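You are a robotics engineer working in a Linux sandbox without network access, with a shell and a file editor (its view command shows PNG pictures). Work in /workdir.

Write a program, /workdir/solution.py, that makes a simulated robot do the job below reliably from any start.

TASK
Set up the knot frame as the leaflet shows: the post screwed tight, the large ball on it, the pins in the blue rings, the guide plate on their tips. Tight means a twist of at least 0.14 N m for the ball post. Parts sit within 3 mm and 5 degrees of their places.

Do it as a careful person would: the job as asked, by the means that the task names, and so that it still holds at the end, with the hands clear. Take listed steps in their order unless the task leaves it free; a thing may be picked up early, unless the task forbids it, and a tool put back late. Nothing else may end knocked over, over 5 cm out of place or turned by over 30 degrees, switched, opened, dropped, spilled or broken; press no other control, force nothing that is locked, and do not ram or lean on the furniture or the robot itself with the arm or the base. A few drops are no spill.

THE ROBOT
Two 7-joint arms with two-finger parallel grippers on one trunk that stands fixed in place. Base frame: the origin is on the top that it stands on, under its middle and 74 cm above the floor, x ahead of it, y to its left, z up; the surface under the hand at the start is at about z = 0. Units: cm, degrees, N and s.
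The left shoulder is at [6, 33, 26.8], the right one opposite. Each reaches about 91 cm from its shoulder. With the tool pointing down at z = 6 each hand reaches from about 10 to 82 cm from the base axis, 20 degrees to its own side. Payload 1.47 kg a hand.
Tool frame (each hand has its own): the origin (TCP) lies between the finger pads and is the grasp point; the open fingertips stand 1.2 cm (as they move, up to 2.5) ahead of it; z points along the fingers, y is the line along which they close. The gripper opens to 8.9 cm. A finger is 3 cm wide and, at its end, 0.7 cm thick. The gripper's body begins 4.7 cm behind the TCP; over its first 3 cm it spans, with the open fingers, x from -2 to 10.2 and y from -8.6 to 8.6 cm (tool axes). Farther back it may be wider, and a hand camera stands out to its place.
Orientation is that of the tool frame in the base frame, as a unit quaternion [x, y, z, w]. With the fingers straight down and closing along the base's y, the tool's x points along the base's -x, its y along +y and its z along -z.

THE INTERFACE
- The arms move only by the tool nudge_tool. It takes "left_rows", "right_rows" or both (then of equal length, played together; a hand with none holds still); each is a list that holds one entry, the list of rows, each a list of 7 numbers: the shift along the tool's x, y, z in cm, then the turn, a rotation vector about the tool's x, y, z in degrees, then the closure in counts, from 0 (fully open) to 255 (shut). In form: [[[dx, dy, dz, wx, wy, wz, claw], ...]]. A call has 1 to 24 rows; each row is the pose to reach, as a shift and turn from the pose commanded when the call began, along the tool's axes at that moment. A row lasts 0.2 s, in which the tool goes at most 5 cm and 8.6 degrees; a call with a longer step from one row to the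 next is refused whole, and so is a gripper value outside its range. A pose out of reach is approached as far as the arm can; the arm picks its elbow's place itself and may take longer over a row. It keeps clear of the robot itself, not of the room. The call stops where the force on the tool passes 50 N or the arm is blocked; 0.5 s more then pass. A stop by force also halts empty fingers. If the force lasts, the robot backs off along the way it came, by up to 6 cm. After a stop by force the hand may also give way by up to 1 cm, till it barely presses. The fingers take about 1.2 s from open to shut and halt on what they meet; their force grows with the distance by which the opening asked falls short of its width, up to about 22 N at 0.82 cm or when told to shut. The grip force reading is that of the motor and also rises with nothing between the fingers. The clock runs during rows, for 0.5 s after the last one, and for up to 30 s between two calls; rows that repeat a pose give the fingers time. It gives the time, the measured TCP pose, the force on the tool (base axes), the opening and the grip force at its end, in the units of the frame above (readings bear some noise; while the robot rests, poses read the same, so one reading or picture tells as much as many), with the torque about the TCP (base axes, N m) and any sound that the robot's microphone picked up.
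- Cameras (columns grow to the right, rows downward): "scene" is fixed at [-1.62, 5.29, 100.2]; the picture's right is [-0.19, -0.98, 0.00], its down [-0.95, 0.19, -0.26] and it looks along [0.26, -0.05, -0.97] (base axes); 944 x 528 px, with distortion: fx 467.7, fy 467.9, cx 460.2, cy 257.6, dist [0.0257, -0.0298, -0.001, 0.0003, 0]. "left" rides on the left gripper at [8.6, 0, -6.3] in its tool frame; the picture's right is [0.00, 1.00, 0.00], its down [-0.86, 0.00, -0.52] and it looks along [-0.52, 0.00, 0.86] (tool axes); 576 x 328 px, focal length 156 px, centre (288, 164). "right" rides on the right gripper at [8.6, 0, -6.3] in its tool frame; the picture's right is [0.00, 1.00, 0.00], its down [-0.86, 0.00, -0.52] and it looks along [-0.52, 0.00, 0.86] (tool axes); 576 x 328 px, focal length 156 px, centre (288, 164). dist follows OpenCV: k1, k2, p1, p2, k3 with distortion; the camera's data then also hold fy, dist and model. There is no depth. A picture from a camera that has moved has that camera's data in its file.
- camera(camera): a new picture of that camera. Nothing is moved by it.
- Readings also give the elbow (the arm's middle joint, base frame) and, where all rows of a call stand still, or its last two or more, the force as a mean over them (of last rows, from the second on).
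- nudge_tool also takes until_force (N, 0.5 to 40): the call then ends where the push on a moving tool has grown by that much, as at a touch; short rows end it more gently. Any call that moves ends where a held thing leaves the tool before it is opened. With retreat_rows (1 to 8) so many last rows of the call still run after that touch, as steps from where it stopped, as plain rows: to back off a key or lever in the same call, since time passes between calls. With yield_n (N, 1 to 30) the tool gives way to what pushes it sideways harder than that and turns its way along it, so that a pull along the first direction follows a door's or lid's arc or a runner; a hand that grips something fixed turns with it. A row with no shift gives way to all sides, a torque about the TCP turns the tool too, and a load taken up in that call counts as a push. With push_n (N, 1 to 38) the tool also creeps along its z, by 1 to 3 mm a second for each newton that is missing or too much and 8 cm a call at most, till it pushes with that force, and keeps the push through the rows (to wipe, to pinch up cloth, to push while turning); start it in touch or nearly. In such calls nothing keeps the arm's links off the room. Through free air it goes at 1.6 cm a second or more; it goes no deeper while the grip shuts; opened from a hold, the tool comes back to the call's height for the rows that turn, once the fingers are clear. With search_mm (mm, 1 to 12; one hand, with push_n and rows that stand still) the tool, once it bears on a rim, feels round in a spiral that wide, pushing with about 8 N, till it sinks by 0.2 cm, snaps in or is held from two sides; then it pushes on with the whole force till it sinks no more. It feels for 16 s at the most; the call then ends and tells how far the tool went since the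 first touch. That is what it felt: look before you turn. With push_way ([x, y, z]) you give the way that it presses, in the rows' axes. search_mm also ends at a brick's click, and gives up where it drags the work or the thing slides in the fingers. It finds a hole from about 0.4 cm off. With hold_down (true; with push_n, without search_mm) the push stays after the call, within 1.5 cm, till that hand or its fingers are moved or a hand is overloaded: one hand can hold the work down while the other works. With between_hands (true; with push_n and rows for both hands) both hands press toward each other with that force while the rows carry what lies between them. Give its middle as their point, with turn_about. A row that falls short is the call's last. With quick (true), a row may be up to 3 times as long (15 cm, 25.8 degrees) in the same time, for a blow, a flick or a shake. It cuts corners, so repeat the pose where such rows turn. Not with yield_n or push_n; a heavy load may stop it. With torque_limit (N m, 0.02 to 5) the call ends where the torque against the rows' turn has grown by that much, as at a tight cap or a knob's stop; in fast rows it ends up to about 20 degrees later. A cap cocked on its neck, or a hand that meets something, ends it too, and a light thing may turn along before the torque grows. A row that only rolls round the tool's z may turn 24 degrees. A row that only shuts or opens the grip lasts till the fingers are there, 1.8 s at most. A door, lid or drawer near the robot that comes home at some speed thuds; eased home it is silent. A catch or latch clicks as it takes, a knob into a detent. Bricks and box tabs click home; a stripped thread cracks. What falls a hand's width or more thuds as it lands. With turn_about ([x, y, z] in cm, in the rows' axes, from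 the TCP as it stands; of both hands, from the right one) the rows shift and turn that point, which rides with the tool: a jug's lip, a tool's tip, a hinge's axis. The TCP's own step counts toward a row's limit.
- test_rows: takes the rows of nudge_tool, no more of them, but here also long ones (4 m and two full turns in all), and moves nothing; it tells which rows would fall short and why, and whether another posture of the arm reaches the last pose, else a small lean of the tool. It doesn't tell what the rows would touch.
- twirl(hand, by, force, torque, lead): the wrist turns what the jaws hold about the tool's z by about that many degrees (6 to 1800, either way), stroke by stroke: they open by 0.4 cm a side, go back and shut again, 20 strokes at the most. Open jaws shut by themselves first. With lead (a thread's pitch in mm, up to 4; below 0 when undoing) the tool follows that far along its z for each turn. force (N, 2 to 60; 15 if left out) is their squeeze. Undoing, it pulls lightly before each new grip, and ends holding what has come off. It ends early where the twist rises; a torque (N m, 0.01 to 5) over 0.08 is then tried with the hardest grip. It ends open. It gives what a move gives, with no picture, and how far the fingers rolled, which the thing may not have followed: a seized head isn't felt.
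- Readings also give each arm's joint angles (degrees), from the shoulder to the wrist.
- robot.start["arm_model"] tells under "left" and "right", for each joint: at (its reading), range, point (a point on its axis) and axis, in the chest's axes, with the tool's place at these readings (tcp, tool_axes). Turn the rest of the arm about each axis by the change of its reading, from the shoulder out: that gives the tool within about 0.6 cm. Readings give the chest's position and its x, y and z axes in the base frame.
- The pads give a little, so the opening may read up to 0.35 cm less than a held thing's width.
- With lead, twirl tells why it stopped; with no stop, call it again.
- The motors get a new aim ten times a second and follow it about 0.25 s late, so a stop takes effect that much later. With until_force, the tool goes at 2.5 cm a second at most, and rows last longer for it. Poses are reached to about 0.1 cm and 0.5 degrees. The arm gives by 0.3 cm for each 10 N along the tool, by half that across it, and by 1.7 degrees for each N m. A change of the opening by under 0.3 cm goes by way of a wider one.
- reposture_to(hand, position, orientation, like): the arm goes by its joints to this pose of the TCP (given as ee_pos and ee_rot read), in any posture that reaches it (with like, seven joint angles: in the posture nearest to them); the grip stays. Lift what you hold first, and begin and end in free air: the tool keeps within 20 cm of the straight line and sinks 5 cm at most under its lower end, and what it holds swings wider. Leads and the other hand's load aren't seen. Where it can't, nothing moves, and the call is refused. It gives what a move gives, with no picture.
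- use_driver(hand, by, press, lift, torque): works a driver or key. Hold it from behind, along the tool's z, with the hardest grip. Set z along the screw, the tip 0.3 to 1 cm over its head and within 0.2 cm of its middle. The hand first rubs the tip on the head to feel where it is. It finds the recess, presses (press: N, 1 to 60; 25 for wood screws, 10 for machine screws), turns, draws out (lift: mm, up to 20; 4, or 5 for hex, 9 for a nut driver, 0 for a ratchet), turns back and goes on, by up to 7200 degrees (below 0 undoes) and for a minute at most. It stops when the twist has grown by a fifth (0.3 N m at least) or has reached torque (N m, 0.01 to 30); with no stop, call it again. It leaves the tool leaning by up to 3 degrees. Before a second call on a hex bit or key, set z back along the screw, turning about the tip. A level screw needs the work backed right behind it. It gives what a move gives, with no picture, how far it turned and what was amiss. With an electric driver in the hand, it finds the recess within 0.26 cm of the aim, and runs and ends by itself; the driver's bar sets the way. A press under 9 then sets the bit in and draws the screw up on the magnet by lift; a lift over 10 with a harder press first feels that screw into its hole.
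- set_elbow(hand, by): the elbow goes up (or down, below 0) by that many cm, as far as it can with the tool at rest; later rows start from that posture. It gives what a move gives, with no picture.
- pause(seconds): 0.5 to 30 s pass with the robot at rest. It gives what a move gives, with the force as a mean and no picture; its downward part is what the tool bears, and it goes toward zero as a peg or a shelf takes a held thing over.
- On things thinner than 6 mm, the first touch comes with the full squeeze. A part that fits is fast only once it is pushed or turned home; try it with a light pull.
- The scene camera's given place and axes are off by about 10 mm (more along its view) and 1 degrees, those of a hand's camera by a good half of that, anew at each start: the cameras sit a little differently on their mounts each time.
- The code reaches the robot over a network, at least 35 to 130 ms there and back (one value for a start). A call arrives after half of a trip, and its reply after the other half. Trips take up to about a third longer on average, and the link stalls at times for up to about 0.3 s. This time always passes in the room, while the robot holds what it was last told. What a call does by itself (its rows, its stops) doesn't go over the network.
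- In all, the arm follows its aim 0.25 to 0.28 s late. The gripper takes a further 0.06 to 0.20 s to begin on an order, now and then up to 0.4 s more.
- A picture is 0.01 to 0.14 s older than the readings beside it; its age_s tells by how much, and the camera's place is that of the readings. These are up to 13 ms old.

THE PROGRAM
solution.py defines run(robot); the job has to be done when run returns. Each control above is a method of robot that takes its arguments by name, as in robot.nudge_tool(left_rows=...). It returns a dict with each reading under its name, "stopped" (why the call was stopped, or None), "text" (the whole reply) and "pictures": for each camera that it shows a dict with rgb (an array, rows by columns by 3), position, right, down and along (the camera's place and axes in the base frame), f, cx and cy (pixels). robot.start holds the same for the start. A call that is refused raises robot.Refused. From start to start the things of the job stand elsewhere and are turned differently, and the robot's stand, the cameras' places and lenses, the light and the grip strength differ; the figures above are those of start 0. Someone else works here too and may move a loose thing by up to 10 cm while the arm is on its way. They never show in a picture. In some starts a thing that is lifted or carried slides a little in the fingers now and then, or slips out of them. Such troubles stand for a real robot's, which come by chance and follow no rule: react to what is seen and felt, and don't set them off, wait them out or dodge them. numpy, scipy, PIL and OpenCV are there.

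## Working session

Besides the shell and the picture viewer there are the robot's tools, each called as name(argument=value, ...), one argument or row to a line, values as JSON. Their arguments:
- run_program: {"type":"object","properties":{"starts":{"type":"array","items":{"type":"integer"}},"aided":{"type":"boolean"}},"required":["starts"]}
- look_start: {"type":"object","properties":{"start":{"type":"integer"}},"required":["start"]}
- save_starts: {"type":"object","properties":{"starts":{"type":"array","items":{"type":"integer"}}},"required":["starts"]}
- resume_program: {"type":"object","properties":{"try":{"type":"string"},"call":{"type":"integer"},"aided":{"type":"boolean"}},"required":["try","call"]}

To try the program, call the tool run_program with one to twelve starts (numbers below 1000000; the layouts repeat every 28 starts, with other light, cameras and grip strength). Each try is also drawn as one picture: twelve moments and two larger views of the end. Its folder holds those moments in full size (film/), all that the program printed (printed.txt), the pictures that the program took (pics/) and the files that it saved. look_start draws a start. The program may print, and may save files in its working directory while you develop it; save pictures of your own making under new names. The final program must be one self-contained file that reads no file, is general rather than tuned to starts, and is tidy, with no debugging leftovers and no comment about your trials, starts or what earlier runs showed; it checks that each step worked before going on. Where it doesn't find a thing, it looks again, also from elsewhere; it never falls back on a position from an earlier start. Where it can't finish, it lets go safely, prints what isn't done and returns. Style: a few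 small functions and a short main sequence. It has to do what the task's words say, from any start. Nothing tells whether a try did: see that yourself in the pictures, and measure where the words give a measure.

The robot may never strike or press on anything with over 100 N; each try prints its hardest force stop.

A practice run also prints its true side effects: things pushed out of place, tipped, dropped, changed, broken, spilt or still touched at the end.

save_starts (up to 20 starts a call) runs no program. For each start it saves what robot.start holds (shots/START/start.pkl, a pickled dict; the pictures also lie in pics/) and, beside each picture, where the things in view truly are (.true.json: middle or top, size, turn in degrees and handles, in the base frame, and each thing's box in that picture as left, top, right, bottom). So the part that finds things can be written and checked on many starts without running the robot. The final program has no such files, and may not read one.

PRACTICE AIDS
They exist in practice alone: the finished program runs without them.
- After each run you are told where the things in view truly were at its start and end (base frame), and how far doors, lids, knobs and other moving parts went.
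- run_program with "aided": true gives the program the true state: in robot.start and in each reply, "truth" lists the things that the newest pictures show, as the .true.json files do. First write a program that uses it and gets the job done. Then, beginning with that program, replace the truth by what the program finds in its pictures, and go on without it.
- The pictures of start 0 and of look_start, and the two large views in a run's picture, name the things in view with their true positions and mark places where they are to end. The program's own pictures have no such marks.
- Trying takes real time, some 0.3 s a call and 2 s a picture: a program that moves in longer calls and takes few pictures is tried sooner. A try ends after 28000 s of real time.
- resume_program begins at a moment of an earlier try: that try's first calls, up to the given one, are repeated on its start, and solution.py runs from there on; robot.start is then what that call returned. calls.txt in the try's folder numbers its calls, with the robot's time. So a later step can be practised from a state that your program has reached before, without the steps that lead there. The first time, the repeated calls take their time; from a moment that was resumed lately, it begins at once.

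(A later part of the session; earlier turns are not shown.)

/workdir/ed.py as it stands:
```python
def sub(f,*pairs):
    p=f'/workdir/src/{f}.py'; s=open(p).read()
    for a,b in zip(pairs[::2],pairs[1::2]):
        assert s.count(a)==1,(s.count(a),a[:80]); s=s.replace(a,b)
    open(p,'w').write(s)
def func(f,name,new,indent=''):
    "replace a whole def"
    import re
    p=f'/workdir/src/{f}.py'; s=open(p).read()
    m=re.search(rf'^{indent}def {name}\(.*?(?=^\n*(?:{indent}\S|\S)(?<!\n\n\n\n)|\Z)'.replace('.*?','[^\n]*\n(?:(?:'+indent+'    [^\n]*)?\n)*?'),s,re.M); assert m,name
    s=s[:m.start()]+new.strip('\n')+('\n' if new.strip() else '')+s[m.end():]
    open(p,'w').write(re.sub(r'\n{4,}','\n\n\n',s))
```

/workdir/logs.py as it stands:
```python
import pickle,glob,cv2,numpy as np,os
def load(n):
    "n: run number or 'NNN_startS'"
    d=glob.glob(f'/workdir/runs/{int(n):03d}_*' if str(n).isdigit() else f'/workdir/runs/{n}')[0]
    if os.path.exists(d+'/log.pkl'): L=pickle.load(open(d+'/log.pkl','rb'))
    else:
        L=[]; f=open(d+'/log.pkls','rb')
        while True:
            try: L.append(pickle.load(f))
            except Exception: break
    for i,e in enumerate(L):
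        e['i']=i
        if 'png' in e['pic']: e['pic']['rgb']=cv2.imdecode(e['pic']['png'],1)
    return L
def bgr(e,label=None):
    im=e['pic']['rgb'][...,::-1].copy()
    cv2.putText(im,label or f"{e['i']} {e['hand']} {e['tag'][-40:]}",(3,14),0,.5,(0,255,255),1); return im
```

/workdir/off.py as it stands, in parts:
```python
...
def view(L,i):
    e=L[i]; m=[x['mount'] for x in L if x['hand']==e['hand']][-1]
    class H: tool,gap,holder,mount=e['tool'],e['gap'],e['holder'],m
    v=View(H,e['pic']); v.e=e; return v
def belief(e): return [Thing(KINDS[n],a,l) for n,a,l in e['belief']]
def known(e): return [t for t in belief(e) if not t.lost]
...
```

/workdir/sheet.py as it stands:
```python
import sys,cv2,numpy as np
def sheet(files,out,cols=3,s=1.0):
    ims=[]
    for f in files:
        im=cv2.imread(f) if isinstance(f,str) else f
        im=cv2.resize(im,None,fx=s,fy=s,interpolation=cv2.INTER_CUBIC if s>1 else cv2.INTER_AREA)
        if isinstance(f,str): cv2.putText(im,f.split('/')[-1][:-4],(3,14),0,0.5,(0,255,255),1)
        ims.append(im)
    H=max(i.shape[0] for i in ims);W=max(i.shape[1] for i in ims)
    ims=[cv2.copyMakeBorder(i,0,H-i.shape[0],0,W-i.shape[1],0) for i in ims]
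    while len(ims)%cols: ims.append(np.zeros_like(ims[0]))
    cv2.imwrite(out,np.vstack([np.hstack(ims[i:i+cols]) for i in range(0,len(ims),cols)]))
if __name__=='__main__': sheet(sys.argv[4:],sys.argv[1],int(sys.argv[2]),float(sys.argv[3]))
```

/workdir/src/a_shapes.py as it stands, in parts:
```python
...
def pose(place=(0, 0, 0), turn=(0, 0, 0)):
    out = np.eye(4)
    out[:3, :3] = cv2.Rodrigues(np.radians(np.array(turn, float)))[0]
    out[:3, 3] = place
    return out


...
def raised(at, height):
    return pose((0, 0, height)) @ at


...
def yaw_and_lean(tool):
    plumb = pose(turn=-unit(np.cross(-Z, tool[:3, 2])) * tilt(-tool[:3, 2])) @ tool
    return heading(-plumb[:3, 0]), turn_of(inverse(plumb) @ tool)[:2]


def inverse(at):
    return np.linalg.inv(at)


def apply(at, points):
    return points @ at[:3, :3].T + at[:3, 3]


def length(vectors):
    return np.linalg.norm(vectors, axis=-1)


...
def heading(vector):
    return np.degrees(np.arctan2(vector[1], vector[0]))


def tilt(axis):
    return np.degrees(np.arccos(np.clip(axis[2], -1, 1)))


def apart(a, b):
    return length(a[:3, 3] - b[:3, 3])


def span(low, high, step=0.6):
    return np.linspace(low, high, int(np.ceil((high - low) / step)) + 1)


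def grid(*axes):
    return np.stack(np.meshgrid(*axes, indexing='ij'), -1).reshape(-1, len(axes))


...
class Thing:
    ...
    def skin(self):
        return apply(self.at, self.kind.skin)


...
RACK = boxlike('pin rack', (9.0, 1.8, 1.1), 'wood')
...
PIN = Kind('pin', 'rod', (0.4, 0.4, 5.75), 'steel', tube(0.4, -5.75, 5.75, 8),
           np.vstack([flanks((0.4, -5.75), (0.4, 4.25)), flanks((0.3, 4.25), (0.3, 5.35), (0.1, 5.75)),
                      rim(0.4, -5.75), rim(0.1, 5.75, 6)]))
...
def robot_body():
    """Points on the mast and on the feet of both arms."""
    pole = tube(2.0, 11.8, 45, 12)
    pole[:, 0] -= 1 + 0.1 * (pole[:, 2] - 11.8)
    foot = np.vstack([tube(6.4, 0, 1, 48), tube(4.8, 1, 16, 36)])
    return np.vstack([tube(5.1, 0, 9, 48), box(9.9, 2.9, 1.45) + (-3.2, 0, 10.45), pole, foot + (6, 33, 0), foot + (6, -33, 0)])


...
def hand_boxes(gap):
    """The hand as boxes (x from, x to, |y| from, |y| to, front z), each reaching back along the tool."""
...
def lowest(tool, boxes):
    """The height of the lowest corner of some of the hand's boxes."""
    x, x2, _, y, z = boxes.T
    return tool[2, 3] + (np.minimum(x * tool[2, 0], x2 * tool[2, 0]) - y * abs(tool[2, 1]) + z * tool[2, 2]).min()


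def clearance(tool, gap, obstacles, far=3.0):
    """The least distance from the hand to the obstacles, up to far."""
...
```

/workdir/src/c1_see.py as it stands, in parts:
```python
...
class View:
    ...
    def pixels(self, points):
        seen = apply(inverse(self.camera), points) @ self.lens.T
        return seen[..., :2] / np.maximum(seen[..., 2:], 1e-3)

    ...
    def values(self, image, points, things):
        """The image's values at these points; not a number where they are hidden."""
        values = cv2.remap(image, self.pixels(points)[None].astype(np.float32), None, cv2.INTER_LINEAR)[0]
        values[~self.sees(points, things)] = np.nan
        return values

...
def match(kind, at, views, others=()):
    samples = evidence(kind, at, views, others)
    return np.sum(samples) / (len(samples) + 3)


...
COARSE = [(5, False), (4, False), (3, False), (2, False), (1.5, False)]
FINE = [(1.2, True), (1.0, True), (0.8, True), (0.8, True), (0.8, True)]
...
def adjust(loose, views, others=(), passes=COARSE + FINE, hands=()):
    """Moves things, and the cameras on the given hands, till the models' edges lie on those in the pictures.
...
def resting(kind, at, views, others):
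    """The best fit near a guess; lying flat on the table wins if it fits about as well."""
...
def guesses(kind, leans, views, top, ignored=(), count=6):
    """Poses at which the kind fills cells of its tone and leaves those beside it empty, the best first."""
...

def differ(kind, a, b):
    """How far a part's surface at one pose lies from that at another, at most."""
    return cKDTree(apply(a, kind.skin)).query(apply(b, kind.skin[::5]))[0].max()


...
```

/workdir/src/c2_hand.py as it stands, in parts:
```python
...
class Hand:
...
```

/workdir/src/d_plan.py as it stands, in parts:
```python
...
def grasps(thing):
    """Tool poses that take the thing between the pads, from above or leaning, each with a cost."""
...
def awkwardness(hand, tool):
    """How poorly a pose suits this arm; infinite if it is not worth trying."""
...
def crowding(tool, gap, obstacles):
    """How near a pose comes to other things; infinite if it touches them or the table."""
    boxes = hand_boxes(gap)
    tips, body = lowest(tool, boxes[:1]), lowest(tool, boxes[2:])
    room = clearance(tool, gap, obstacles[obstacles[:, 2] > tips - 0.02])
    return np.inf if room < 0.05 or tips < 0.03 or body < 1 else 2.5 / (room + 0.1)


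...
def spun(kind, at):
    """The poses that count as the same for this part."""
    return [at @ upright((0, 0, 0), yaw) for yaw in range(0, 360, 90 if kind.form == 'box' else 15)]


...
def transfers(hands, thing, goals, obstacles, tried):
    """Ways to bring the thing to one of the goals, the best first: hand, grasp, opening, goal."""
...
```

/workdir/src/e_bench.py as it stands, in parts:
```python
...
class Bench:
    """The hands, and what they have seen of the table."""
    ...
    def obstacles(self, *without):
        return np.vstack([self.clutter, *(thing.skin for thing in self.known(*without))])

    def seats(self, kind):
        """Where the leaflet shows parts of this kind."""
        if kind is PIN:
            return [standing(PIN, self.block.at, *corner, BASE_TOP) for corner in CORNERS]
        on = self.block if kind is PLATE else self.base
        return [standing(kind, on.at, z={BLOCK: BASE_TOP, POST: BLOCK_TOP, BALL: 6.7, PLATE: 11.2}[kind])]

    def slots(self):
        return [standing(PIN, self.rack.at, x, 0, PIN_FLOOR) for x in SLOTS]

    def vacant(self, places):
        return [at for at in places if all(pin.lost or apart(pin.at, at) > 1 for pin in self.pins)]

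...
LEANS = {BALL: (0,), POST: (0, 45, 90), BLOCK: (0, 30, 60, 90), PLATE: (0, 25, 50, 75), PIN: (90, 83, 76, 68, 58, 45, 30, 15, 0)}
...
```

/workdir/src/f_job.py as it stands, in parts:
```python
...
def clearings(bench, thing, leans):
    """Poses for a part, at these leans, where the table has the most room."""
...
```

```bash
cd /workdir && grep -v "unreachable" runs/017_start11/dbg.txt | cut -c1-190 | sed -n '14,200p'
```

```text
[146 v24] SURVEY 0.56 -0.25 -1.25 -0.39 0.21 0.18 | 0.17 0.46 0.55 0.07 -0.59 -0.07 |
       base 28.31 -5.98 0.60 err 0.04 -0.03 0.00 yaw -0.1
       pin rack 31.78 -22.05 1.10 err -0.02 -0.05 0.00 yaw -0.0
       pin block 15.04 7.01 1.25 err -0.06 0.11 -0.05 yaw -0.1
       ball post 15.91 -1.97 1.60 err 0.01 0.03 0.00
       large ball 41.75 -1.09 1.90 err 0.05 0.01 0.00
       guide plate 34.37 4.66 0.50 err 0.07 0.06 0.00 yaw -0.6
[146 v24] PICK pin block at 15.04 7.01 1.25 left yaw 140 lean 0,0 open 8.2 room 1.7 real 96
[174 v27] FORCED DROP pin block 26.64 -4.50 8.77
[174 v27] Trouble: forced drop 0.583
[192 v30]     signs 0.15 0.07 0.23 | 0.00 0.00 0.00 |
[192 v30]   locate pin block True [0.8, 0.79, 0.79, 0.18, 0.16, 0.21] 19.58 0.95 1.25 tilt 0 err 0.08 -0.05 -0.05 yaw 0.2 0.8s
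[207 v33]     signs 0.43 0.47 0.47 | 0.00 0.00 0.00 |
[207 v33]   locate pin block True [0.79, 0.79, 0.79, 0.26, 0.25, 0.11] 19.58 0.99 1.25 tilt 0 err 0.08 -0.01 -0.05 yaw -0.4 0.8s
[207 v33] PICK pin block at 19.58 0.99 1.25 left yaw 67 lean 0,-0 open 8.2 room 0.1 real 126
[233 v38]   grip 0.76 change 0.05 -0.01 -0.95 err -0.03 -0.03 -0.04 yaw -0.3 tilt 0.9/3
[236 v38]   ease to 28.31 -5.98 2.45 yaw 180 lean 0,-1
[240 v38]     stop 28.51 -5.97 9.18 aim 28.40 -5.95 5.26 F [-0.1, 0.2, 0.3] gap 5.59 
[250 v38]   ends -0.03 0.01 0.05
[271 v41]   confirm3 pin block 0.93 moved 0.08 err 0.00 0.02 0.03 yaw 0.0 tilt 1.1/0
[271 v41] PICK ball post at 15.91 -1.97 1.60 left yaw 180 lean 0,0 open 4.8 room 3.0 real 172
[282 v42]   confirm1 ball post 0.00 LOST err 9.01 0.73 0.00
[282 v42] Trouble: the ball post is no longer where it was
[302 v45]   confirm3 pin block 0.93 moved 0.04 err -0.03 0.02 0.03 yaw -0.2 tilt 1.0/0
[313 v48]     signs 0.36 0.32 0.29 | nan nan nan |
[313 v48]   locate ball post True [0.6, 0.34, 0.34, 0.42, 0.46] 6.82 -2.67 1.60 tilt 0 err -0.08 0.03 -0.00 0.5s
[324 v51]     signs 0.35 0.46 0.17 | nan nan nan |
[324 v51]   locate ball post True [0.86, 0.41, 0.47] 6.80 -2.73 1.60 tilt 0 err -0.10 -0.03 -0.00 0.4s
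[324 v51] PICK ball post at 6.80 -2.73 1.60 left yaw 165 lean -0,-30 open 4.8 room 0.4 real 202
[342 v54]   confirm1 ball post 0.93 moved 0.19 err -0.36 0.04 -0.00
[346 v54]     SHORT left 7.30 -2.87 4.01 aim 7.31 -2.90 5.25
[349 v54] FORCED DROP ball post 21.96 -5.16 9.94
[349 v54] Trouble: forced drop 0.302
[371 v57]   confirm3 pin block 0.92 moved 0.02 err -0.02 0.02 0.05 yaw -0.2 tilt 1.2/0
[382 v60]     signs 0.47 0.36 0.36 | nan nan nan |
[382 v60]   locate ball post True [0.48, 0.5, 0.51] 7.44 -3.09 1.10 tilt 90 err -0.86 0.11 -0.50 tilt 90.0/0 0.4s
[393 v63]     signs 0.33 0.61 -0.01 | nan nan nan |
[393 v63]   locate ball post True [0.4, 0.72, 0.37] 8.30 -3.27 1.60 tilt 0 err 0.00 -0.07 0.00 0.4s
[393 v63] PICK ball post at 8.30 -3.27 1.60 left yaw 165 lean -0,-30 open 4.8 room 1.3 real 238
[422 v68]   grip 0.65 change 0.01 -0.01 -0.19 err -0.05 -0.06 -0.22
[423 v68]   ease to 28.31 -5.98 5.80 yaw -144 lean 0,-30
[428 v68]     stop 28.95 -5.61 8.11 aim 28.90 -5.49 7.45 F [-1.0, -0.6, -1.4] gap 2.18 
[433 v68]   ends -0.03 0.03 -0.10
[453 v71]   confirm3 pin block 0.89 moved 0.03 err 0.00 0.00 0.02 yaw 0.1 tilt 3.3/0
[453 v71] PICK ball post at 28.30 -5.99 5.78 left yaw 120 lean 0,0 open 3.6 room 1.4 real 267
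[530 v74]   twirl False None
[583 v74]   twirl True the twist at the wrist rose to the torque asked for
[603 v77]   confirm3 ball post 0.95 moved 0.49 err -0.02 -0.00 -0.01
[603 v77] PICK large ball at 41.75 -1.09 1.90 left yaw 60 lean 0,0 open 6.4 room 1.9 real 378
[625 v80] FORCED DROP large ball 28.39 -6.01 11.16
[625 v80] Trouble: forced drop 0.898
[659 v86]   locate large ball True [0.67, 0.67, 0.67, 0.24] 39.78 5.57 1.90 tilt 0 err 0.08 -0.03 0.00 0.4s
[673 v89]   locate large ball True [0.84, 0.84, 0.24] 39.67 5.59 1.90 tilt 0 err -0.03 -0.01 0.00 0.4s
[673 v89] PICK large ball at 39.67 5.59 1.90 left yaw 135 lean 0,0 open 6.4 room 0.4 real 421
[697 v94]   ease to 28.31 -5.98 8.60 yaw 120 lean 0,0
[702 v94]   ends 0.06 -0.09 0.09
[723 v97] PICK pin at 26.49 -19.23 6.15 left yaw 150 lean 0,0 open 3.4 room 2.5 real 449
[734 v98]   confirm1 pin 0.34 moved 0.00 err -0.01 -0.03 -0.05
[747 v100] FORCED DROP pin 26.53 -11.60 17.60
[747 v100] Trouble: forced drop 0.032
[781 v106]     signs nan nan nan | nan nan nan |
[781 v106]   locate pin True [0.79, 0.89, 0.7, 0.79, 0.92, 0.93] 29.84 -13.90 0.40 tilt 90 err 0.04 0.10 -1.70 tilt 90.0/97 head 57/149.0 1.8s
[795 v109]     signs 0.37 0.20 nan | 0.07 -0.03 0.01 |
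[795 v109]   locate pin True [0.83, 0.69, 0.83, 0.76, 0.63, 0.89] 30.72 -12.65 1.97 tilt 96 err 0.92 1.35 -0.13 tilt 96.5/97 head 57/149.0 1.3s
[795 v109] Trouble: there is no way to grip the pin
[813 v112] Trouble: there is no way to grip the pin
NOT DONE ['the pins in the blue rings', 'the guide plate on their tips']
real 513
```

```bash
cd /workdir && cat >> off.py <<'EOF'
class FakeRobot:
    class Refused(Exception): pass
def bench_at(L,i,parked=(False,False)):
    b=Bench.__new__(Bench); T=belief(L[i])
    b.fixtures=b.base,b.rack,b.leaflet=T[:3]; b.parts=T[3:]; b.block,b.post,b.ball,b.plate=T[3:7]; b.pins=T[7:]
    cl=[e['clutter'] for e in L if e.get('clutter') is not None]; b.clutter=cl[0].astype(float) if cl else robot_body(); b.tried=[]; b.surveyed=True; b.tight=False
    b.hands=[]
    for n,p in zip(('left','right'),parked):
        h=Hand.__new__(Hand); h.name=n; h.side=1 if n=='left' else -1; h.shoulder=np.array([6,33.*h.side,26.8]); h.parked=p; h.held=None; b.hands.append(h)
    return b
EOF
cat > t10.py <<'EOF'
from off import *
ims=[]
for run,idx in (('017_start1',[39,41]),('017_start4',[84,86]),('017_start11',[106,108]),('017_start6',[128,130])):
    L=load(run)
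    for i in idx:
        ims.append(bgr(L[i],f'{run} {i}'))
sheet(ims,'v/a.png',2,1.3)
L=load('017_start4'); print([ (t['name'],t) for t in L[86]['truth'] if 'pin' in t['name']][:3])
EOF
python3 t10.py
```

```text
[('pin block', {'name': 'pin block', 'centre': [23.3, -1.0, 2.5], 'size': [5.6, 5.6, 2.5], 'yaw': -90.0, 'tilt': 180, 'foot_top_z': [1.2, 3.7]}), ('frame pin', {'name': 'frame pin', 'centre': [21.6, 9.1, 1.0], 'size': [0.8, 0.8, 11.5], 'yaw': 148.0, 'tilt': 97, 'foot_top_z': [-0.2, 2.2]}), ('frame pin', {'name': 'frame pin', 'centre': [25.0, -16.1, 6.2], 'size': [0.8, 0.8, 11.5], 'yaw': 90.0, 'tilt': 0, 'foot_top_z': [0.4, 11.9]})]
```

View /workdir/v/a.png

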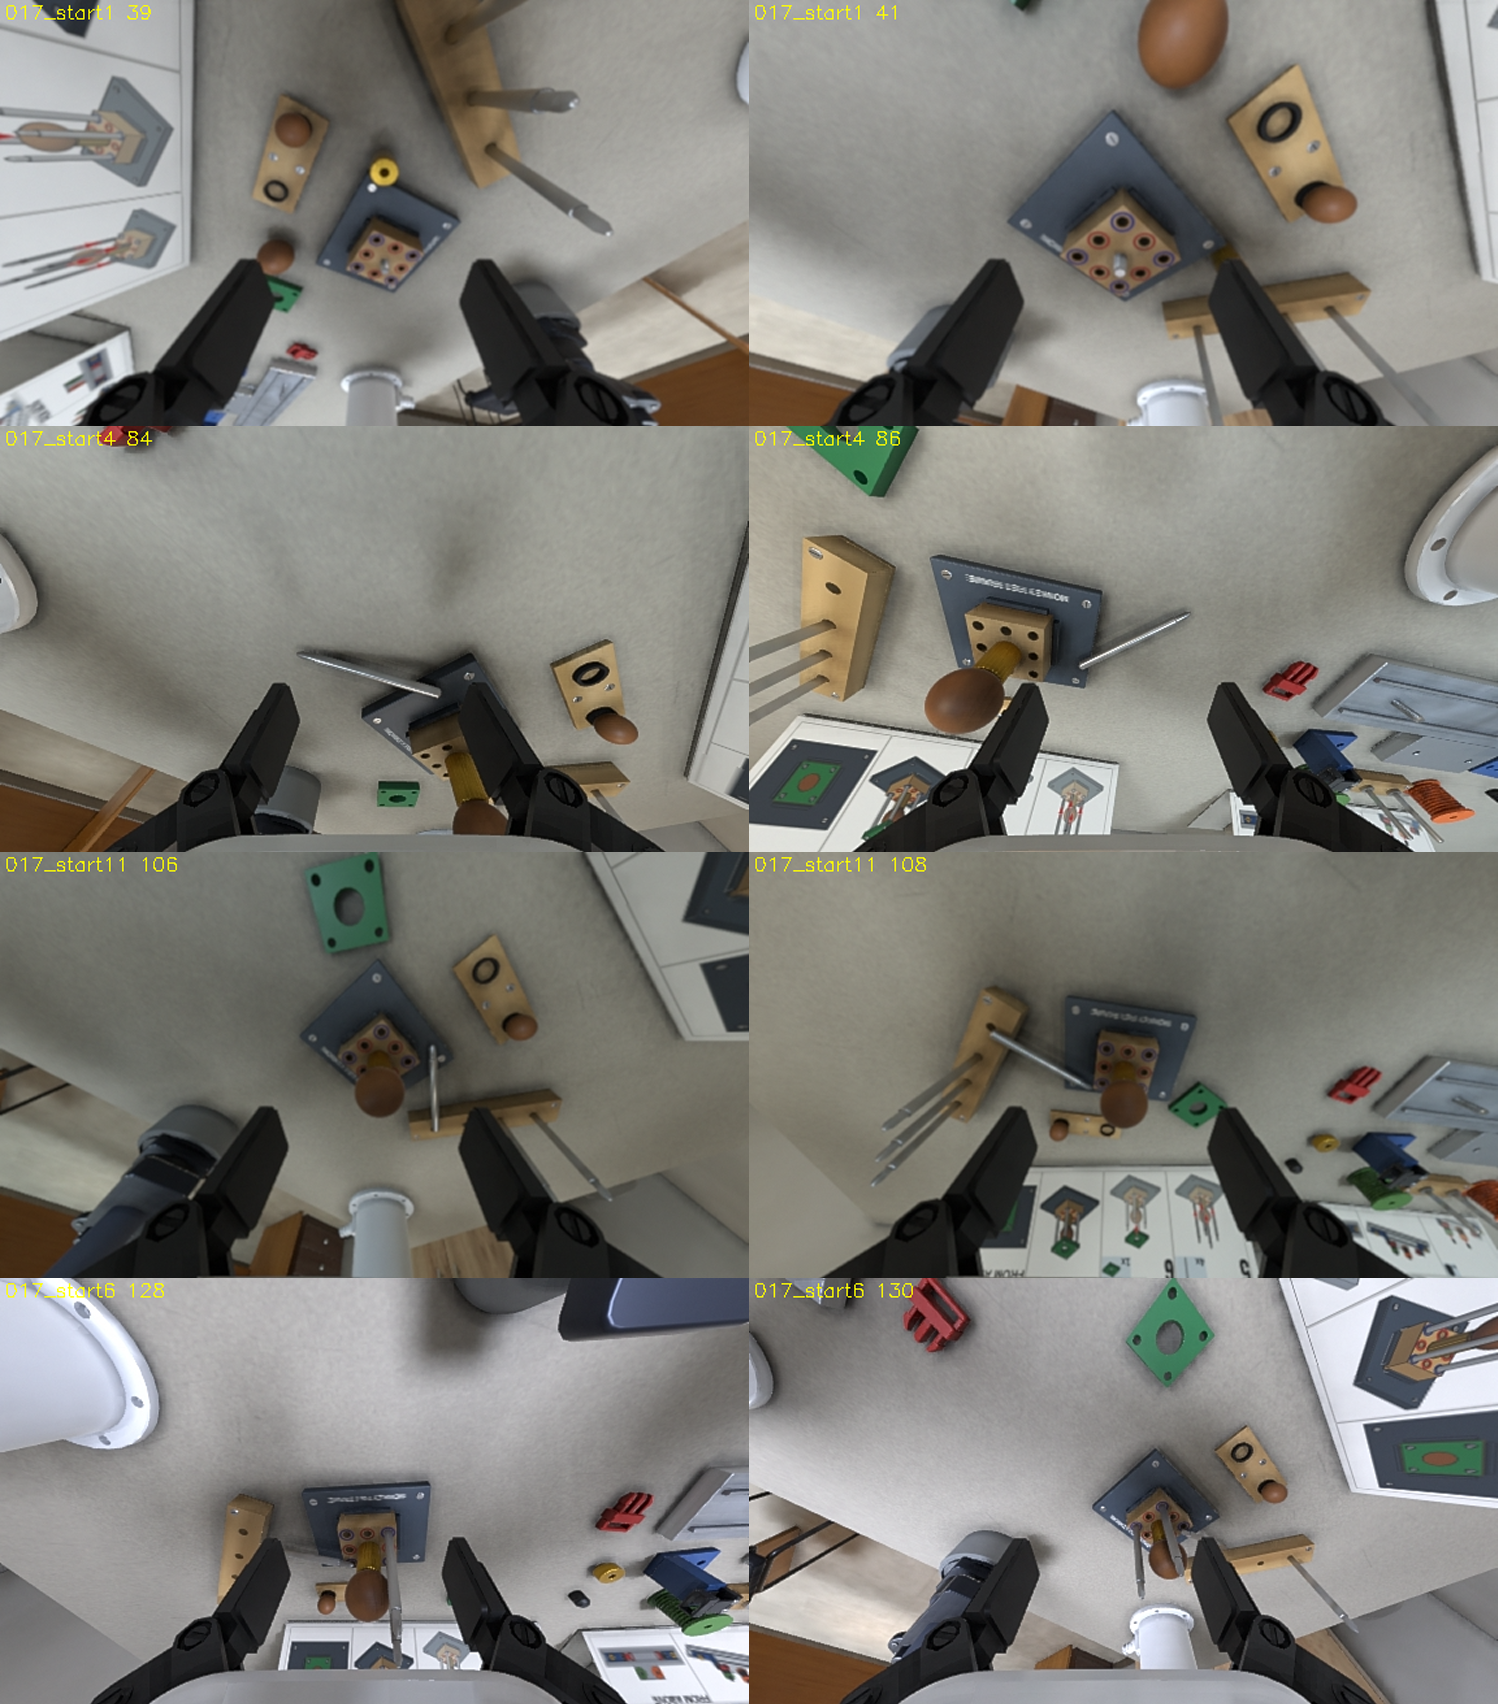

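```bash
cd /workdir && cat > t11.py <<'EOF'
from off import *
for run,i,sel in (('017_start1',43,lambda b:b.post),('017_start4',89,lambda b:b.pins[0]),('017_start11',111,lambda b:b.pins[0])):
    L=load(run); b=bench_at(L,i); t=sel(b); print(run,t.at[:3,3],t.at[:3,2],len(b.clutter),len(robot_body()))
    ob=b.obstacles(t); cl=b.clutter[len(robot_body()):]
    near=cl[length(cl-t.at[:3,3])<9]; print('clutter near',len(near),near.min(0) if len(near) else '',near.max(0) if len(near) else '')
    G=list(grasps(t)); cr=[min(crowding(g,t.kind.width+e,ob) for e in(.7,1.3,2.6)) for c,g in G]; print(len(G),np.isfinite(cr).sum())
    for name,places,early in (('seat',b.vacant(b.seats(t.kind)),1.2),('slots',b.vacant(b.slots()),.5),('laid',clearings(b,t,[pose(turn=(0,90,0))]),0)):
        goals=[g for at in places for g in spun(t.kind,raised(at,early))]
        t0=time.time(); w=transfers(b.hands,t,goals,ob,[]) if goals else []; print(name,len(goals),len(w),round(time.time()-t0,1))
EOF
python3 t11.py
```

```text
017_start1 [27.89 -8.74  1.6 ] [-0. -0. -1.] 8128 4704
clutter near 607 [33.34 -9.3   0.3 ] [36.84 -1.6   4.5 ]
336 70
seat 24 0 0.8
slots 0 0 0.0
laid 432 0 3.9
017_start4 [ 32.1  -19.85   6.15] [0. 0. 1.] 8414 4704
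clutter near 0  
24 24
seat 96 90 0.5
slots 24 90 0.2
laid 432 0 0.0
017_start11 [ 37.08 -24.87   6.15] [0. 0. 1.] 4704 4704
clutter near 0  
24 24
seat 96 90 0.5
slots 24 90 0.2
laid 432 0 0.0
```

```bash
cd /workdir && cat > t11.py <<'EOF'
from off import *
sel=lambda b:max(b.pins,key=lambda p:tilt(p.at[:3,2]))
for run,i in (('017_start4',89),('017_start11',111)):
    L=load(run); b=bench_at(L,i); t=sel(b); print(run,t.at[:3,3],t.at[:3,2],len(b.clutter),len(robot_body()))
    ob=b.obstacles(t); cl=b.clutter[len(robot_body()):]
    near=cl[length(cl-t.at[:3,3])<9]; print('clutter near',len(near),near.min(0) if len(near) else '',near.max(0) if len(near) else '')
    G=list(grasps(t)); cr=[min(crowding(g,t.kind.width+e,ob) for e in(.7,1.3,2.6)) for c,g in G]; print(len(G),np.isfinite(cr).sum())
    for (c,g),k in zip(G,cr):
        if np.isfinite(k): print('  ',round(c,1),g[:3,3],yaw_and_lean(g),round(k,1),[round(awkwardness(h,g),1) for h in b.hands],apply(inverse(t.at),g[:3,3])) if c<.15 else 0
    for name,places,early in (('seat',b.vacant(b.seats(t.kind)),1.2),('slots',b.vacant(b.slots()),.5),('laid',clearings(b,t,[pose(turn=(0,90,0))]),0)):
        goals=[g for at in places for g in spun(t.kind,raised(at,early))]
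        t0=time.time(); w=transfers(b.hands,t,goals,ob,[]) if goals else []; print(name,len(goals),len(w),round(time.time()-t0,1))
EOF
python3 t11.py
```

```text
017_start4 [21.83  8.89  1.03] [-0.62  0.77 -0.15] 8414 4704
clutter near 0  
154 4
seat 96 0 0.3
slots 24 0 0.3
laid 432 0 0.9
017_start11 [ 30.72 -12.65   1.97] [ 0.54  0.83 -0.11] 4704 4704
clutter near 0  
154 8
seat 96 0 0.2
slots 24 0 0.2
laid 432 0 1.2
```

```bash
cd /workdir && cat > t11.py <<'EOF'
from off import *
sel=lambda b:max(b.pins,key=lambda p:tilt(p.at[:3,2]))
for run,i in (('017_start4',89),):
    L=load(run); b=bench_at(L,i); t=sel(b); print(run,t.at[:3,3],t.at[:3,2],t.skin[:,2].min())
    ob=b.obstacles(t)
    for c,g in list(grasps(t))[:22]:
        bx=hand_boxes(1.5); print(round(c,1),g[:3,3],yaw_and_lean(g),lowest(g,bx[:1]).round(2),lowest(g,bx[2:]).round(2),round(clearance(g,1.5,ob),2))
EOF
python3 t11.py
```

```text
017_start4 [21.83  8.89  1.03] [-0.62  0.77 -0.15] -0.23495876409315963
1.9 [25.31  4.58  3.42] (np.float64(128.9308121495293), array([0., 0.])) 0.96 4.66 -1.42
1.6 [24.61  5.45  3.25] (np.float64(128.9308121495293), array([0., 0.])) 0.79 4.49 -0.78
1.3 [23.91  6.31  3.08] (np.float64(128.9308121495293), array([0., 0.])) 0.62 4.32 -0.37
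1.1 [23.22  7.17  2.91] (np.float64(128.9308121495293), array([0., 0.])) 0.45 4.15 -0.36
0.8 [22.52  8.03  2.74] (np.float64(128.9308121495293), array([0., 0.])) 0.28 3.98 0.18
0.5 [21.83  8.89  2.57] (np.float64(128.9308121495293), array([0., 0.])) 0.11 3.81 0.74
0.2 [21.13  9.75  2.4 ] (np.float64(128.9308121495293), array([0., 0.])) -0.06 3.64 1.37
0.1 [20.44 10.61  2.33] (np.float64(128.9308121495293), array([0., 0.])) -0.14 3.56 1.37
0.3 [19.74 11.47  2.33] (np.float64(128.9308121495293), array([0., 0.])) -0.14 3.56 1.4
0.6 [19.05 12.34  2.33] (np.float64(128.9308121495293), array([0., 0.])) -0.14 3.56 1.7
0.9 [18.35 13.2   2.33] (np.float64(128.9308121495293), array([0., 0.])) -0.14 3.56 2.26
1.9 [25.06  4.9   3.37] (np.float64(128.9308121495293), array([-0., 15.])) 0.59 4.17 -0.31
1.6 [24.36  5.76  3.2 ] (np.float64(128.9308121495293), array([-0., 15.])) 0.42 4.0 -0.37
1.3 [23.66  6.62  3.03] (np.float64(128.9308121495293), array([-0., 15.])) 0.25 3.83 -0.37
1.1 [22.97  7.48  2.86] (np.float64(128.9308121495293), array([-0., 15.])) 0.08 3.66 -0.36
0.8 [22.27  8.34  2.69] (np.float64(128.9308121495293), array([-0., 15.])) -0.09 3.49 0.22
0.5 [21.58  9.2   2.65] (np.float64(128.9308121495293), array([-0., 15.])) -0.14 3.45 0.95
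0.2 [20.88 10.06  2.65] (np.float64(128.9308121495293), array([-0., 15.])) -0.14 3.45 1.71
0.1 [20.19 10.92  2.65] (np.float64(128.9308121495293), array([-0., 15.])) -0.14 3.45 2.54
0.3 [19.49 11.78  2.65] (np.float64(128.9308121495293), array([-0., 15.])) -0.14 3.45 3.0
0.6 [18.79 12.65  2.65] (np.float64(128.9308121495293), array([-0., 15.])) -0.14 3.45 3.0
0.9 [18.1  13.51  2.65] (np.float64(128.9308121495293), array([-0., 15.])) -0.14 3.45 3.0
```

```bash
cd /workdir && cat > t12.py <<'EOF'
from off import *
def crop(L,i,c,r=34,s=4):
    v=view(L,i); p=v.pixels(np.array(c,float)).astype(int); im=cv2.copyMakeBorder(bgr(L[i],' '),200,200,200,200,0); p=np.clip(p,-100,(670,420))+200
    im=cv2.resize(im[p[1]-r:p[1]+r,p[0]-r:p[0]+r],(240,240),interpolation=cv2.INTER_CUBIC); cv2.putText(im,str(i),(3,14),0,.5,(0,255,255),1); return im
ims=[]
L=load('017_start4'); ims+=[crop(L,i,(23.4,.85,4.55),45) for i in range(15,21)]; ims+=[crop(L,i,(27.3,15.3,1.1),26) for i in range(43,49)]
L=load('017_start6'); ims+=[crop(L,i,(13,-9.3,1.1),26) for i in range(50,56)]
L=load('017_start1'); ims+=[crop(L,i,(27.9,-8.8,1.6),26) for i in (38,39,40)]+[crop(L,i,(24.7,-27.3,1.6),26) for i in (29,30,31)]
sheet(ims,'v/a.png',6,1)
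EOF
python3 t12.py
```

```text
(no output)
```

View /workdir/v/a.png

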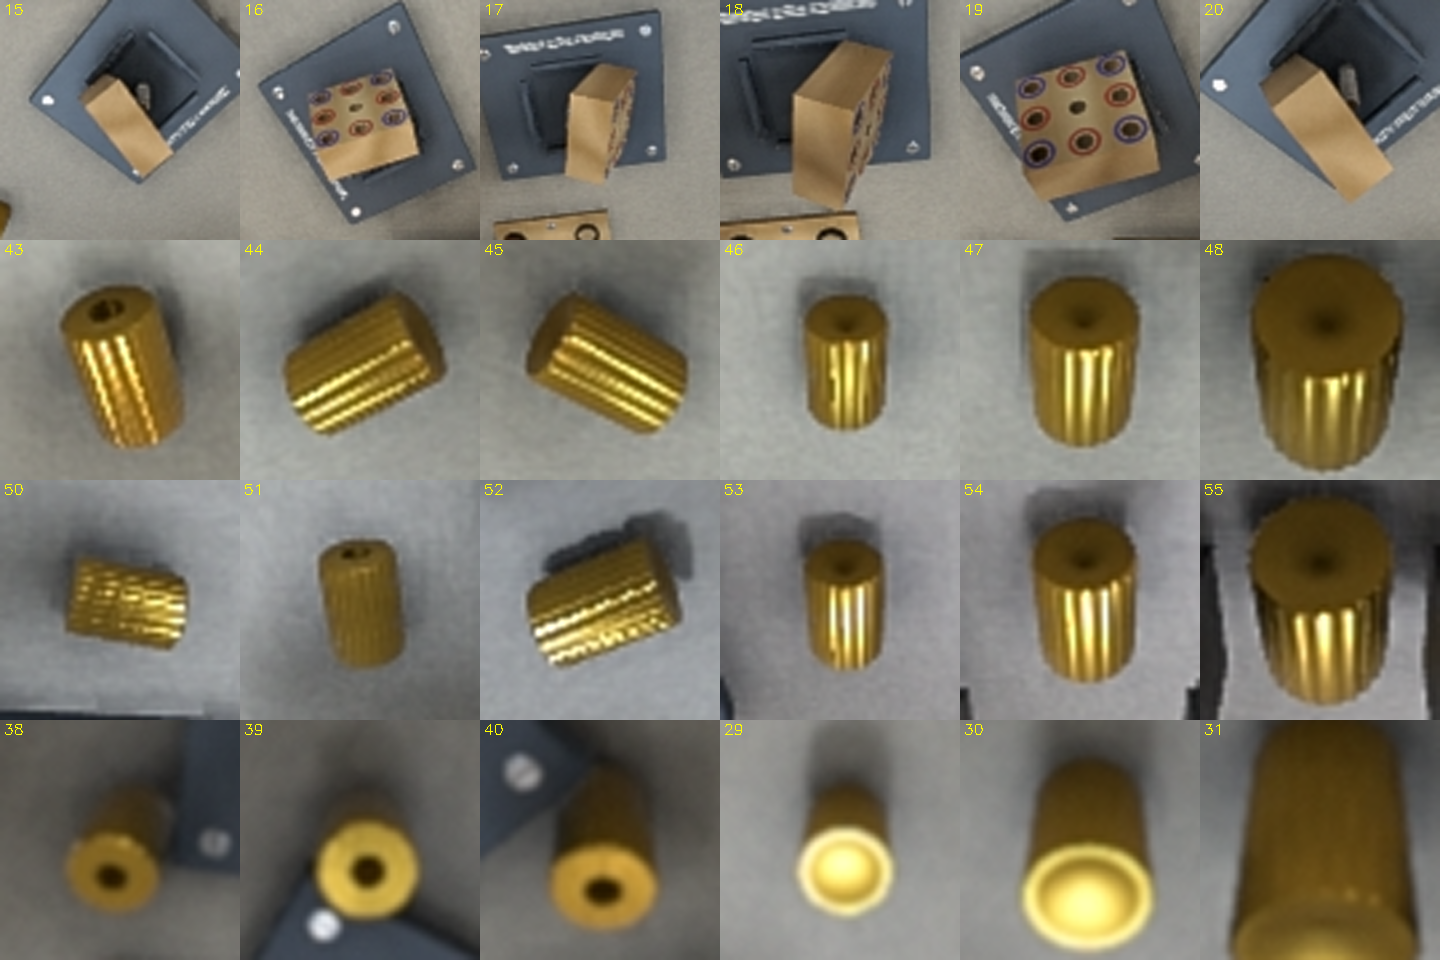

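```bash
cd /workdir && sed -n 1,13p runs/017_start11/dbg.txt | cut -c1-170; python3 - <<'EOF'
from ed import *
func('c1_see','fitted','''
def slid(kind, at, steps, views, others):
    """The pose that matches best after one of these steps."""
    return max((pose(step) @ at for step in steps), key=lambda to: match(kind, to, views, others) - 0.01 * apart(at, to))


def fitted(kind, at, slack, views, others=()):
    """The match and the pose of the best fit near the given pose."""
    trial = Thing(kind, at)
    adjust({trial: slack}, views, others, COARSE[3 * (kind is PIN):] + FINE)
    if kind is PIN and slack.any():
        trial.at = slid(kind, trial.at, np.outer(span(-2.5, 2.5, 0.25), trial.at[:3, 2]), views, others)
        adjust({trial: slack}, views, others, FINE)
    return match(kind, trial.at, views, others), trial.at
''')
sub('c1_see','''def differ(kind''','''def sunk(kind, at, things):
    """How deep a part's surface would lie in the table or in other things, on average."""
    points = apply(at, kind.skin)
    depths = [(thing.kind.half - abs(apply(inverse(thing.at), points))).min(1) for thing in things if thing.kind.form == 'box']
    return np.max([-points[:, 2], *depths], 0).clip(0).mean()


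def differ(kind''')
EOF
cat > t13.py <<'EOF'
from off import *
def tru(e,near): 
    c=[t for t in e['truth'] if t['name']=='frame pin' and 20<t['tilt']<160]; return c[0] if c else None
def locs(run,idx):
    L=load(run); V=[view(L,i) for i in idx]; b=bench_at(L,idx[0]); thing=[p for p in b.pins if p.lost or tilt(p.at[:3,2])>10][0]; kn=b.known(thing)
    t=[tru(L[i],0) for i in idx if tru(L[i],0)][0]; print(run,idx,t['centre'],t['tilt'],t['yaw'])
    ign=[o for o in kn if o not in(b.base,b.block)]; t0=time.time()
    F=[resting(PIN,at,V,kn) for at in guesses(PIN,LEANS[PIN],V,14,ign)]
    for s,at in sorted(F,key=lambda f:-f[0]): print(f'   {s:.2f} sunk {sunk(PIN,at,kn):.2f} err',at[:3,3]-t['centre'],f'tilt {tilt(at[:3,2]):.0f} head {heading(at[:3,2]):.0f}')
    print('   ',round(time.time()-t0,1))
for run,ii in(('017_start4',(81,84)),('017_start6',(93,96,125)),('017_start11',(103,106))):
    for i in ii: locs(run,range(i,i+3))
EOF
python3 t13.py
```

```text
[74 v12]     signs 0.00 -0.11 -0.02 | 0.00 0.00 0.00 |
[74 v12]   locate pin block True [0.75, 0.75, 0.76, 0.37, 0.3, 0.22] 14.91 7.04 1.25 tilt 0 err -0.19 0.14 -0.05 yaw -0.0 1.9s
[74 v12]     signs nan 0.72 0.49 | nan nan nan |
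[74 v12]   locate ball post True [0.83, 0.5, 0.84, 0.77] 15.82 -2.00 1.80 tilt 1 err -0.08 -0.00 0.20 1.2s
[74 v12]   locate large ball True [0.79, 0.79, 0.79] 41.87 -1.01 1.90 tilt 0 err 0.17 0.09 0.00 1.2s
[74 v12]   locate guide plate True [0.89, 0.89, 0.89, 0.89, 0.21] 34.43 4.75 0.50 tilt 0 err 0.13 0.15 0.00 yaw -0.5 3.8s
[74 v12] Trouble: the pin rack is nowhere to be seen
[146 v24]     signs 0.00 -0.12 -0.16 | 0.00 0.00 0.00 |
[146 v24]   locate pin block True [0.77, 0.33, 0.16, 0.77, 0.32, 0.28] 14.91 7.11 1.25 tilt 0 err -0.19 0.21 -0.05 yaw -0.2 2.5s
[146 v24]     signs nan 0.70 0.62 | nan nan nan |
[146 v24]   locate ball post True [0.76, 0.76, 0.39] 15.78 -1.93 1.60 tilt 0 err -0.12 0.07 0.00 0.8s
[146 v24]   locate large ball True [0.77, 0.77] 41.89 -1.03 1.90 tilt 0 err 0.19 0.07 0.00 0.7s
[146 v24]   locate guide plate True [0.88, 0.88, 0.88] 34.45 4.75 0.50 tilt 0 err 0.15 0.15 0.00 yaw -0.7 1.0s
017_start4 range(81, 84) [21.6, 9.1, 1.0] 97 148.0
   0.88 sunk 0.03 err [ 0.23 -0.01 -0.6 ] tilt 90 head -52
   0.88 sunk 0.03 err [ 0.22 -0.02 -0.6 ] tilt 90 head -53
   0.88 sunk 0.03 err [ 0.24 -0.   -0.6 ] tilt 90 head -52
   0.85 sunk 0.12 err [ -2.73 -10.06   0.21] tilt 91 head 90
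   0.79 sunk 0.65 err [-2.67 -8.53 -1.1 ] tilt 71 head -93
   0.70 sunk 0.29 err [-2.57 -9.34 -0.6 ] tilt 90 head -92
    2.0
017_start4 range(84, 87) [21.6, 9.1, 1.0] 97 148.0
   0.94 sunk 0.02 err [ 0.15 -0.14 -0.09] tilt 79 head -51
   0.93 sunk 0.03 err [ 0.11 -0.08 -0.11] tilt 79 head -51
   0.90 sunk 0.11 err [ 1.98 -2.37 -0.24] tilt 84 head 129
   0.85 sunk 0.05 err [ 0.55 -0.56 -0.6 ] tilt 90 head 129
   0.84 sunk 0.05 err [ 0.69 -0.75 -0.6 ] tilt 90 head 129
   0.82 sunk 0.05 err [ 0.57 -0.54 -0.6 ] tilt 90 head -53
    1.6
017_start6 range(93, 96) [9.9, -9.1, 0.4] 90 95.0
   0.95 sunk 0.00 err [0.36 0.15 0.  ] tilt 90 head 5
   0.94 sunk 0.00 err [0.36 0.15 0.  ] tilt 90 head 5
   0.94 sunk 0.00 err [0.18 0.16 0.  ] tilt 90 head -174
   0.89 sunk 0.23 err [ 8.89 -1.66  0.59] tilt 93 head 91
   0.85 sunk 0.26 err [ 8.9  -1.85  0.54] tilt 88 head -90
   0.83 sunk 0.20 err [ 8.35 -2.7   0.  ] tilt 90 head 92
    2.0
017_start6 range(96, 99) [9.9, -9.1, 0.4] 90 95.0
   0.92 sunk 0.00 err [ 0.25 -0.2   0.  ] tilt 90 head 5
   0.92 sunk 0.00 err [ 0.15 -0.22  0.  ] tilt 90 head 5
   0.91 sunk 0.00 err [ 0.37 -0.21  0.  ] tilt 90 head 5
   0.87 sunk 0.28 err [ 8.93 -1.68  0.52] tilt 90 head 90
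   0.85 sunk 0.24 err [ 8.95 -2.01  0.56] tilt 87 head -89
   0.83 sunk 0.32 err [ 9.09 -1.86  0.37] tilt 91 head 90
    1.5
017_start6 range(125, 128) [25.5, -18.1, 2.4] 69 126.0
   0.87 sunk 0.27 err [-6.96  6.3  -2.  ] tilt 90 head 91
   0.84 sunk 0.26 err [-7.03  6.31 -2.  ] tilt 90 head 88
   0.83 sunk 0.25 err [-7.06  6.33 -2.  ] tilt 90 head 88
   0.83 sunk 0.27 err [-6.75  7.29 -1.47] tilt 89 head 89
   0.67 sunk 0.29 err [-6.77  6.33 -2.  ] tilt 90 head 92
   0.66 sunk 0.24 err [-7.06  6.38 -2.  ] tilt 90 head 95
    1.7
017_start11 range(103, 106) [29.8, -14.0, 2.1] 97 149.0
   0.92 sunk 0.15 err [-0.59 -0.75 -1.7 ] tilt 90 head 58
   0.91 sunk 0.15 err [-0.1   0.01 -1.7 ] tilt 90 head -123
   0.91 sunk 0.15 err [-0.11  0.01 -1.7 ] tilt 90 head -123
   0.85 sunk 0.18 err [-6.65  7.19 -1.7 ] tilt 90 head 91
   0.78 sunk 0.29 err [-6.05  7.15 -1.7 ] tilt 90 head 89
   0.78 sunk 0.29 err [-6.08  7.15 -1.7 ] tilt 90 head 88
    1.6
017_start11 range(106, 109) [29.8, -14.0, 2.1] 97 149.0
   0.96 sunk 0.00 err [ 0.02 -0.1   0.02] tilt 84 head -122
   0.79 sunk 0.30 err [-6.11  7.34 -1.7 ] tilt 90 head 89
   0.79 sunk 0.30 err [-6.01  7.3  -1.7 ] tilt 90 head 89
   0.79 sunk 0.30 err [-6.08  7.32 -1.7 ] tilt 90 head 89
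   0.79 sunk 0.30 err [-6.04  7.33 -1.7 ] tilt 90 head 89
   0.78 sunk 0.30 err [-6.04  7.32 -1.7 ] tilt 90 head 89
    1.4
```

```bash
cd /workdir && cat > t14.py <<'EOF'
from off import *
L=load('017_start6'); ims=[]
for i in (125,126,127):
    v=view(L,i); c=v.pixels(np.array((24,-14,2.))).astype(int); x,y=np.clip(c,(70,60),(506,268))
    light=v.colour[...,2].copy(); k=cv2.getStructuringElement(cv2.MORPH_ELLIPSE,(9,9)); g=v.tones['grey']+v.tones['slate']
    for im in (bgr(L[i],' '),v.tones['steel'],np.clip(cv2.morphologyEx(light,cv2.MORPH_BLACKHAT,k)/.15-.4,0,1)*g):
        if im.ndim==2: im=cv2.cvtColor((im*255).astype(np.uint8),cv2.COLOR_GRAY2BGR)
        ims.append(im[y-60:y+60,x-70:x+70])
sheet(ims,'v/a.png',3,2.6)
L=load('017_start11'); V=[view(L,i) for i in range(12)]; b=bench_at(L,25); print([round(float(match(RACK,b.rack.at,[v],b.known(b.rack))),2) for v in V],match(RACK,b.rack.at,V,b.known(b.rack)))
print([g[:3,3] for g in guesses(RACK,(0,),V,4)],b.rack.at[:3,3], L[12]['belief'][1][1][:3,3],heading(L[12]['belief'][1][1][:3,0]))
EOF
python3 t14.py
```

```text
[0.78, 0.76, 0.71, 0.59, 0.77, 0.83, 0.17, 0.57, -0.02, 0.12, 0.04, 0.68] 0.5149015434036046
[array([ 31.54, -21.77,   2.4 ]), array([ 30.49, -21.77,   2.4 ]), array([ 30.84, -22.82,   1.35]), array([ 32.94, -23.52,   1.7 ]), array([ 33.99, -24.22,   1.35]), array([ 34.39, -23.77,   1.7 ])] [ 31.78 -22.05   1.1 ] [ 40.31 -10.01   1.1 ] 89.98009977372138
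```

View /workdir/v/a.png

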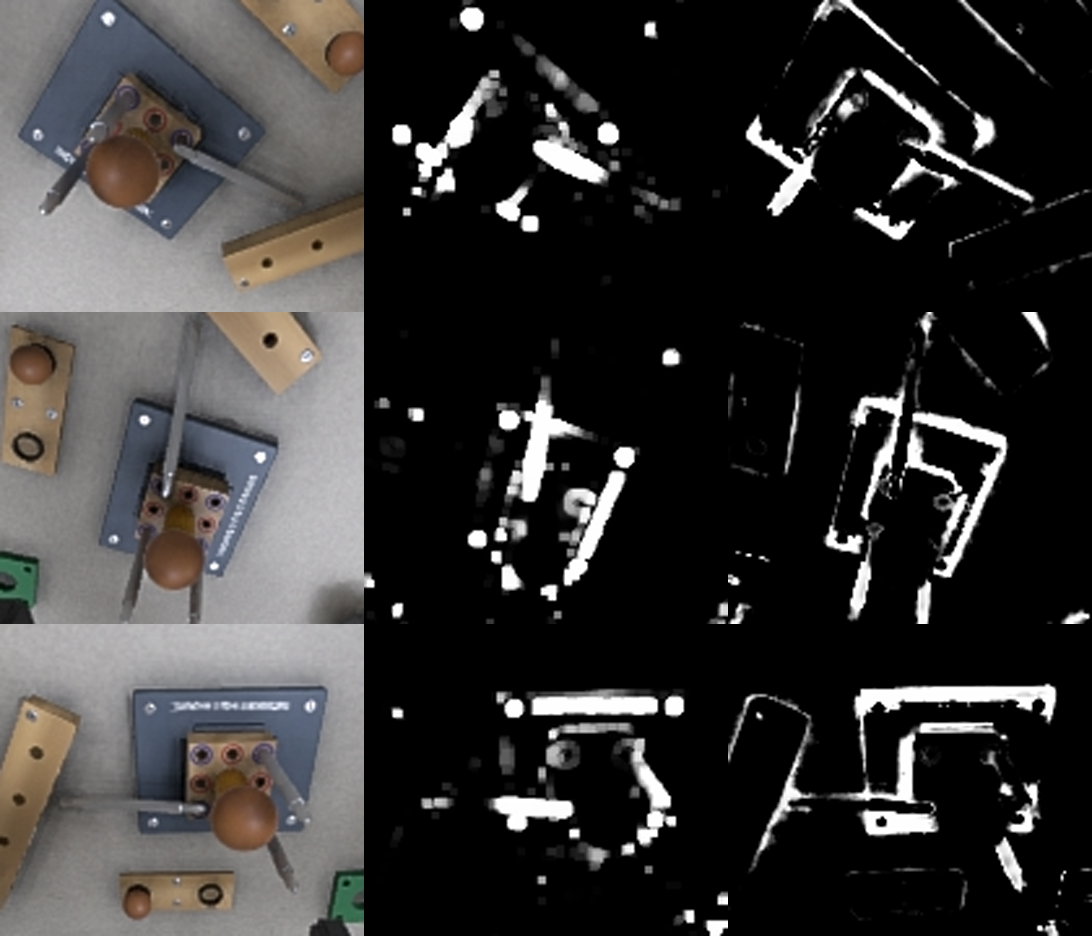

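```bash
cd /workdir && cat > t15.py <<'EOF'
from off import *
L=load('017_start11'); b=bench_at(L,25); ims=[]
for i in (4,6,8,9):
    v=view(L,i); ims+=[bgr(L[i]),cv2.cvtColor((v.tones['wood']*255).astype(np.uint8),cv2.COLOR_GRAY2BGR)]
sheet(ims,'v/a.png',4,.7)
for run in ('017_start11','017_start1','017_start4','017_start6'):
  L=load(run); b=bench_at(L,25)
  for i in range(0,12,1):
    v=view(L,i); P=apply(b.rack.at,grid(span(-8,8,1),(-1.2,1.2),[1.1])); c=v.values(v.colour,P,[]); w=v.values(v.tones['wood'],P,[])
    if np.isfinite(w).sum()>5 and i%3==0 or run=='017_start11' and i>5: print(run,i,np.nanmedian(c,0),round(float(np.nanmean(w)),2),np.nanmedian(v.values(v.rgb,P,[]),0))
EOF
python3 t15.py 2>/dev/null
```

```text
017_start11 0 [ 0.51  0.06 -0.28] 0.79 [123.29  98.82  65.28]
017_start11 3 [ 0.47  0.04 -0.38] 0.89 [101.86  82.36  55.69]
017_start11 6 [ 0.25  0.01 -0.26] 0.89 [149.44 124.12  98.85]
017_start11 7 [ 0.36  0.04 -0.13] 0.89 [183.36 149.95 110.43]
017_start11 8 [ 0.25  0.02 -0.27] 0.5 [134.01 118.54  95.6 ]
017_start11 9 [ 0.36  0.03 -0.31] 0.6 [142.02 114.93  81.91]
017_start11 10 [ 0.19  0.01 -0.32] 0.57 [141.99 112.3   82.47]
017_start11 11 [ 0.46  0.06 -0.34] 0.9 [140.91 110.2   74.96]
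017_start1 0 [ 0.48  0.06 -0.24] 0.85 [155.5  126.94  88.56]
017_start1 3 [ 0.44  0.05 -0.46] 0.93 [115.31  95.25  68.52]
017_start1 6 [ 0.38  0.04 -0.16] 0.89 [153.69 136.15 102.09]
017_start1 9 [ 0.39  0.03 -0.44] 0.86 [101.71  86.71  63.02]
017_start4 0 [ 0.52  0.06 -0.19] 0.8 [166.58 137.56  92.82]
017_start4 3 [ 0.46  0.05 -0.34] 0.9 [137.21 112.23  77.07]
017_start4 6 [ 0.38  0.04 -0.16] 0.9 [151.18 126.24  89.93]
017_start4 9 [ 0.39  0.04 -0.17] 0.88 [148.61 120.5   87.06]
017_start6 3 [ 0.42  0.05 -0.16] 0.92 [131.66 108.38  80.93]
017_start6 6 [ 0.4   0.05 -0.19] 0.92 [148.59 128.46  96.53]
017_start6 9 [ 0.47  0.05 -0.71] 0.87 [73.57 62.71 44.78]
```

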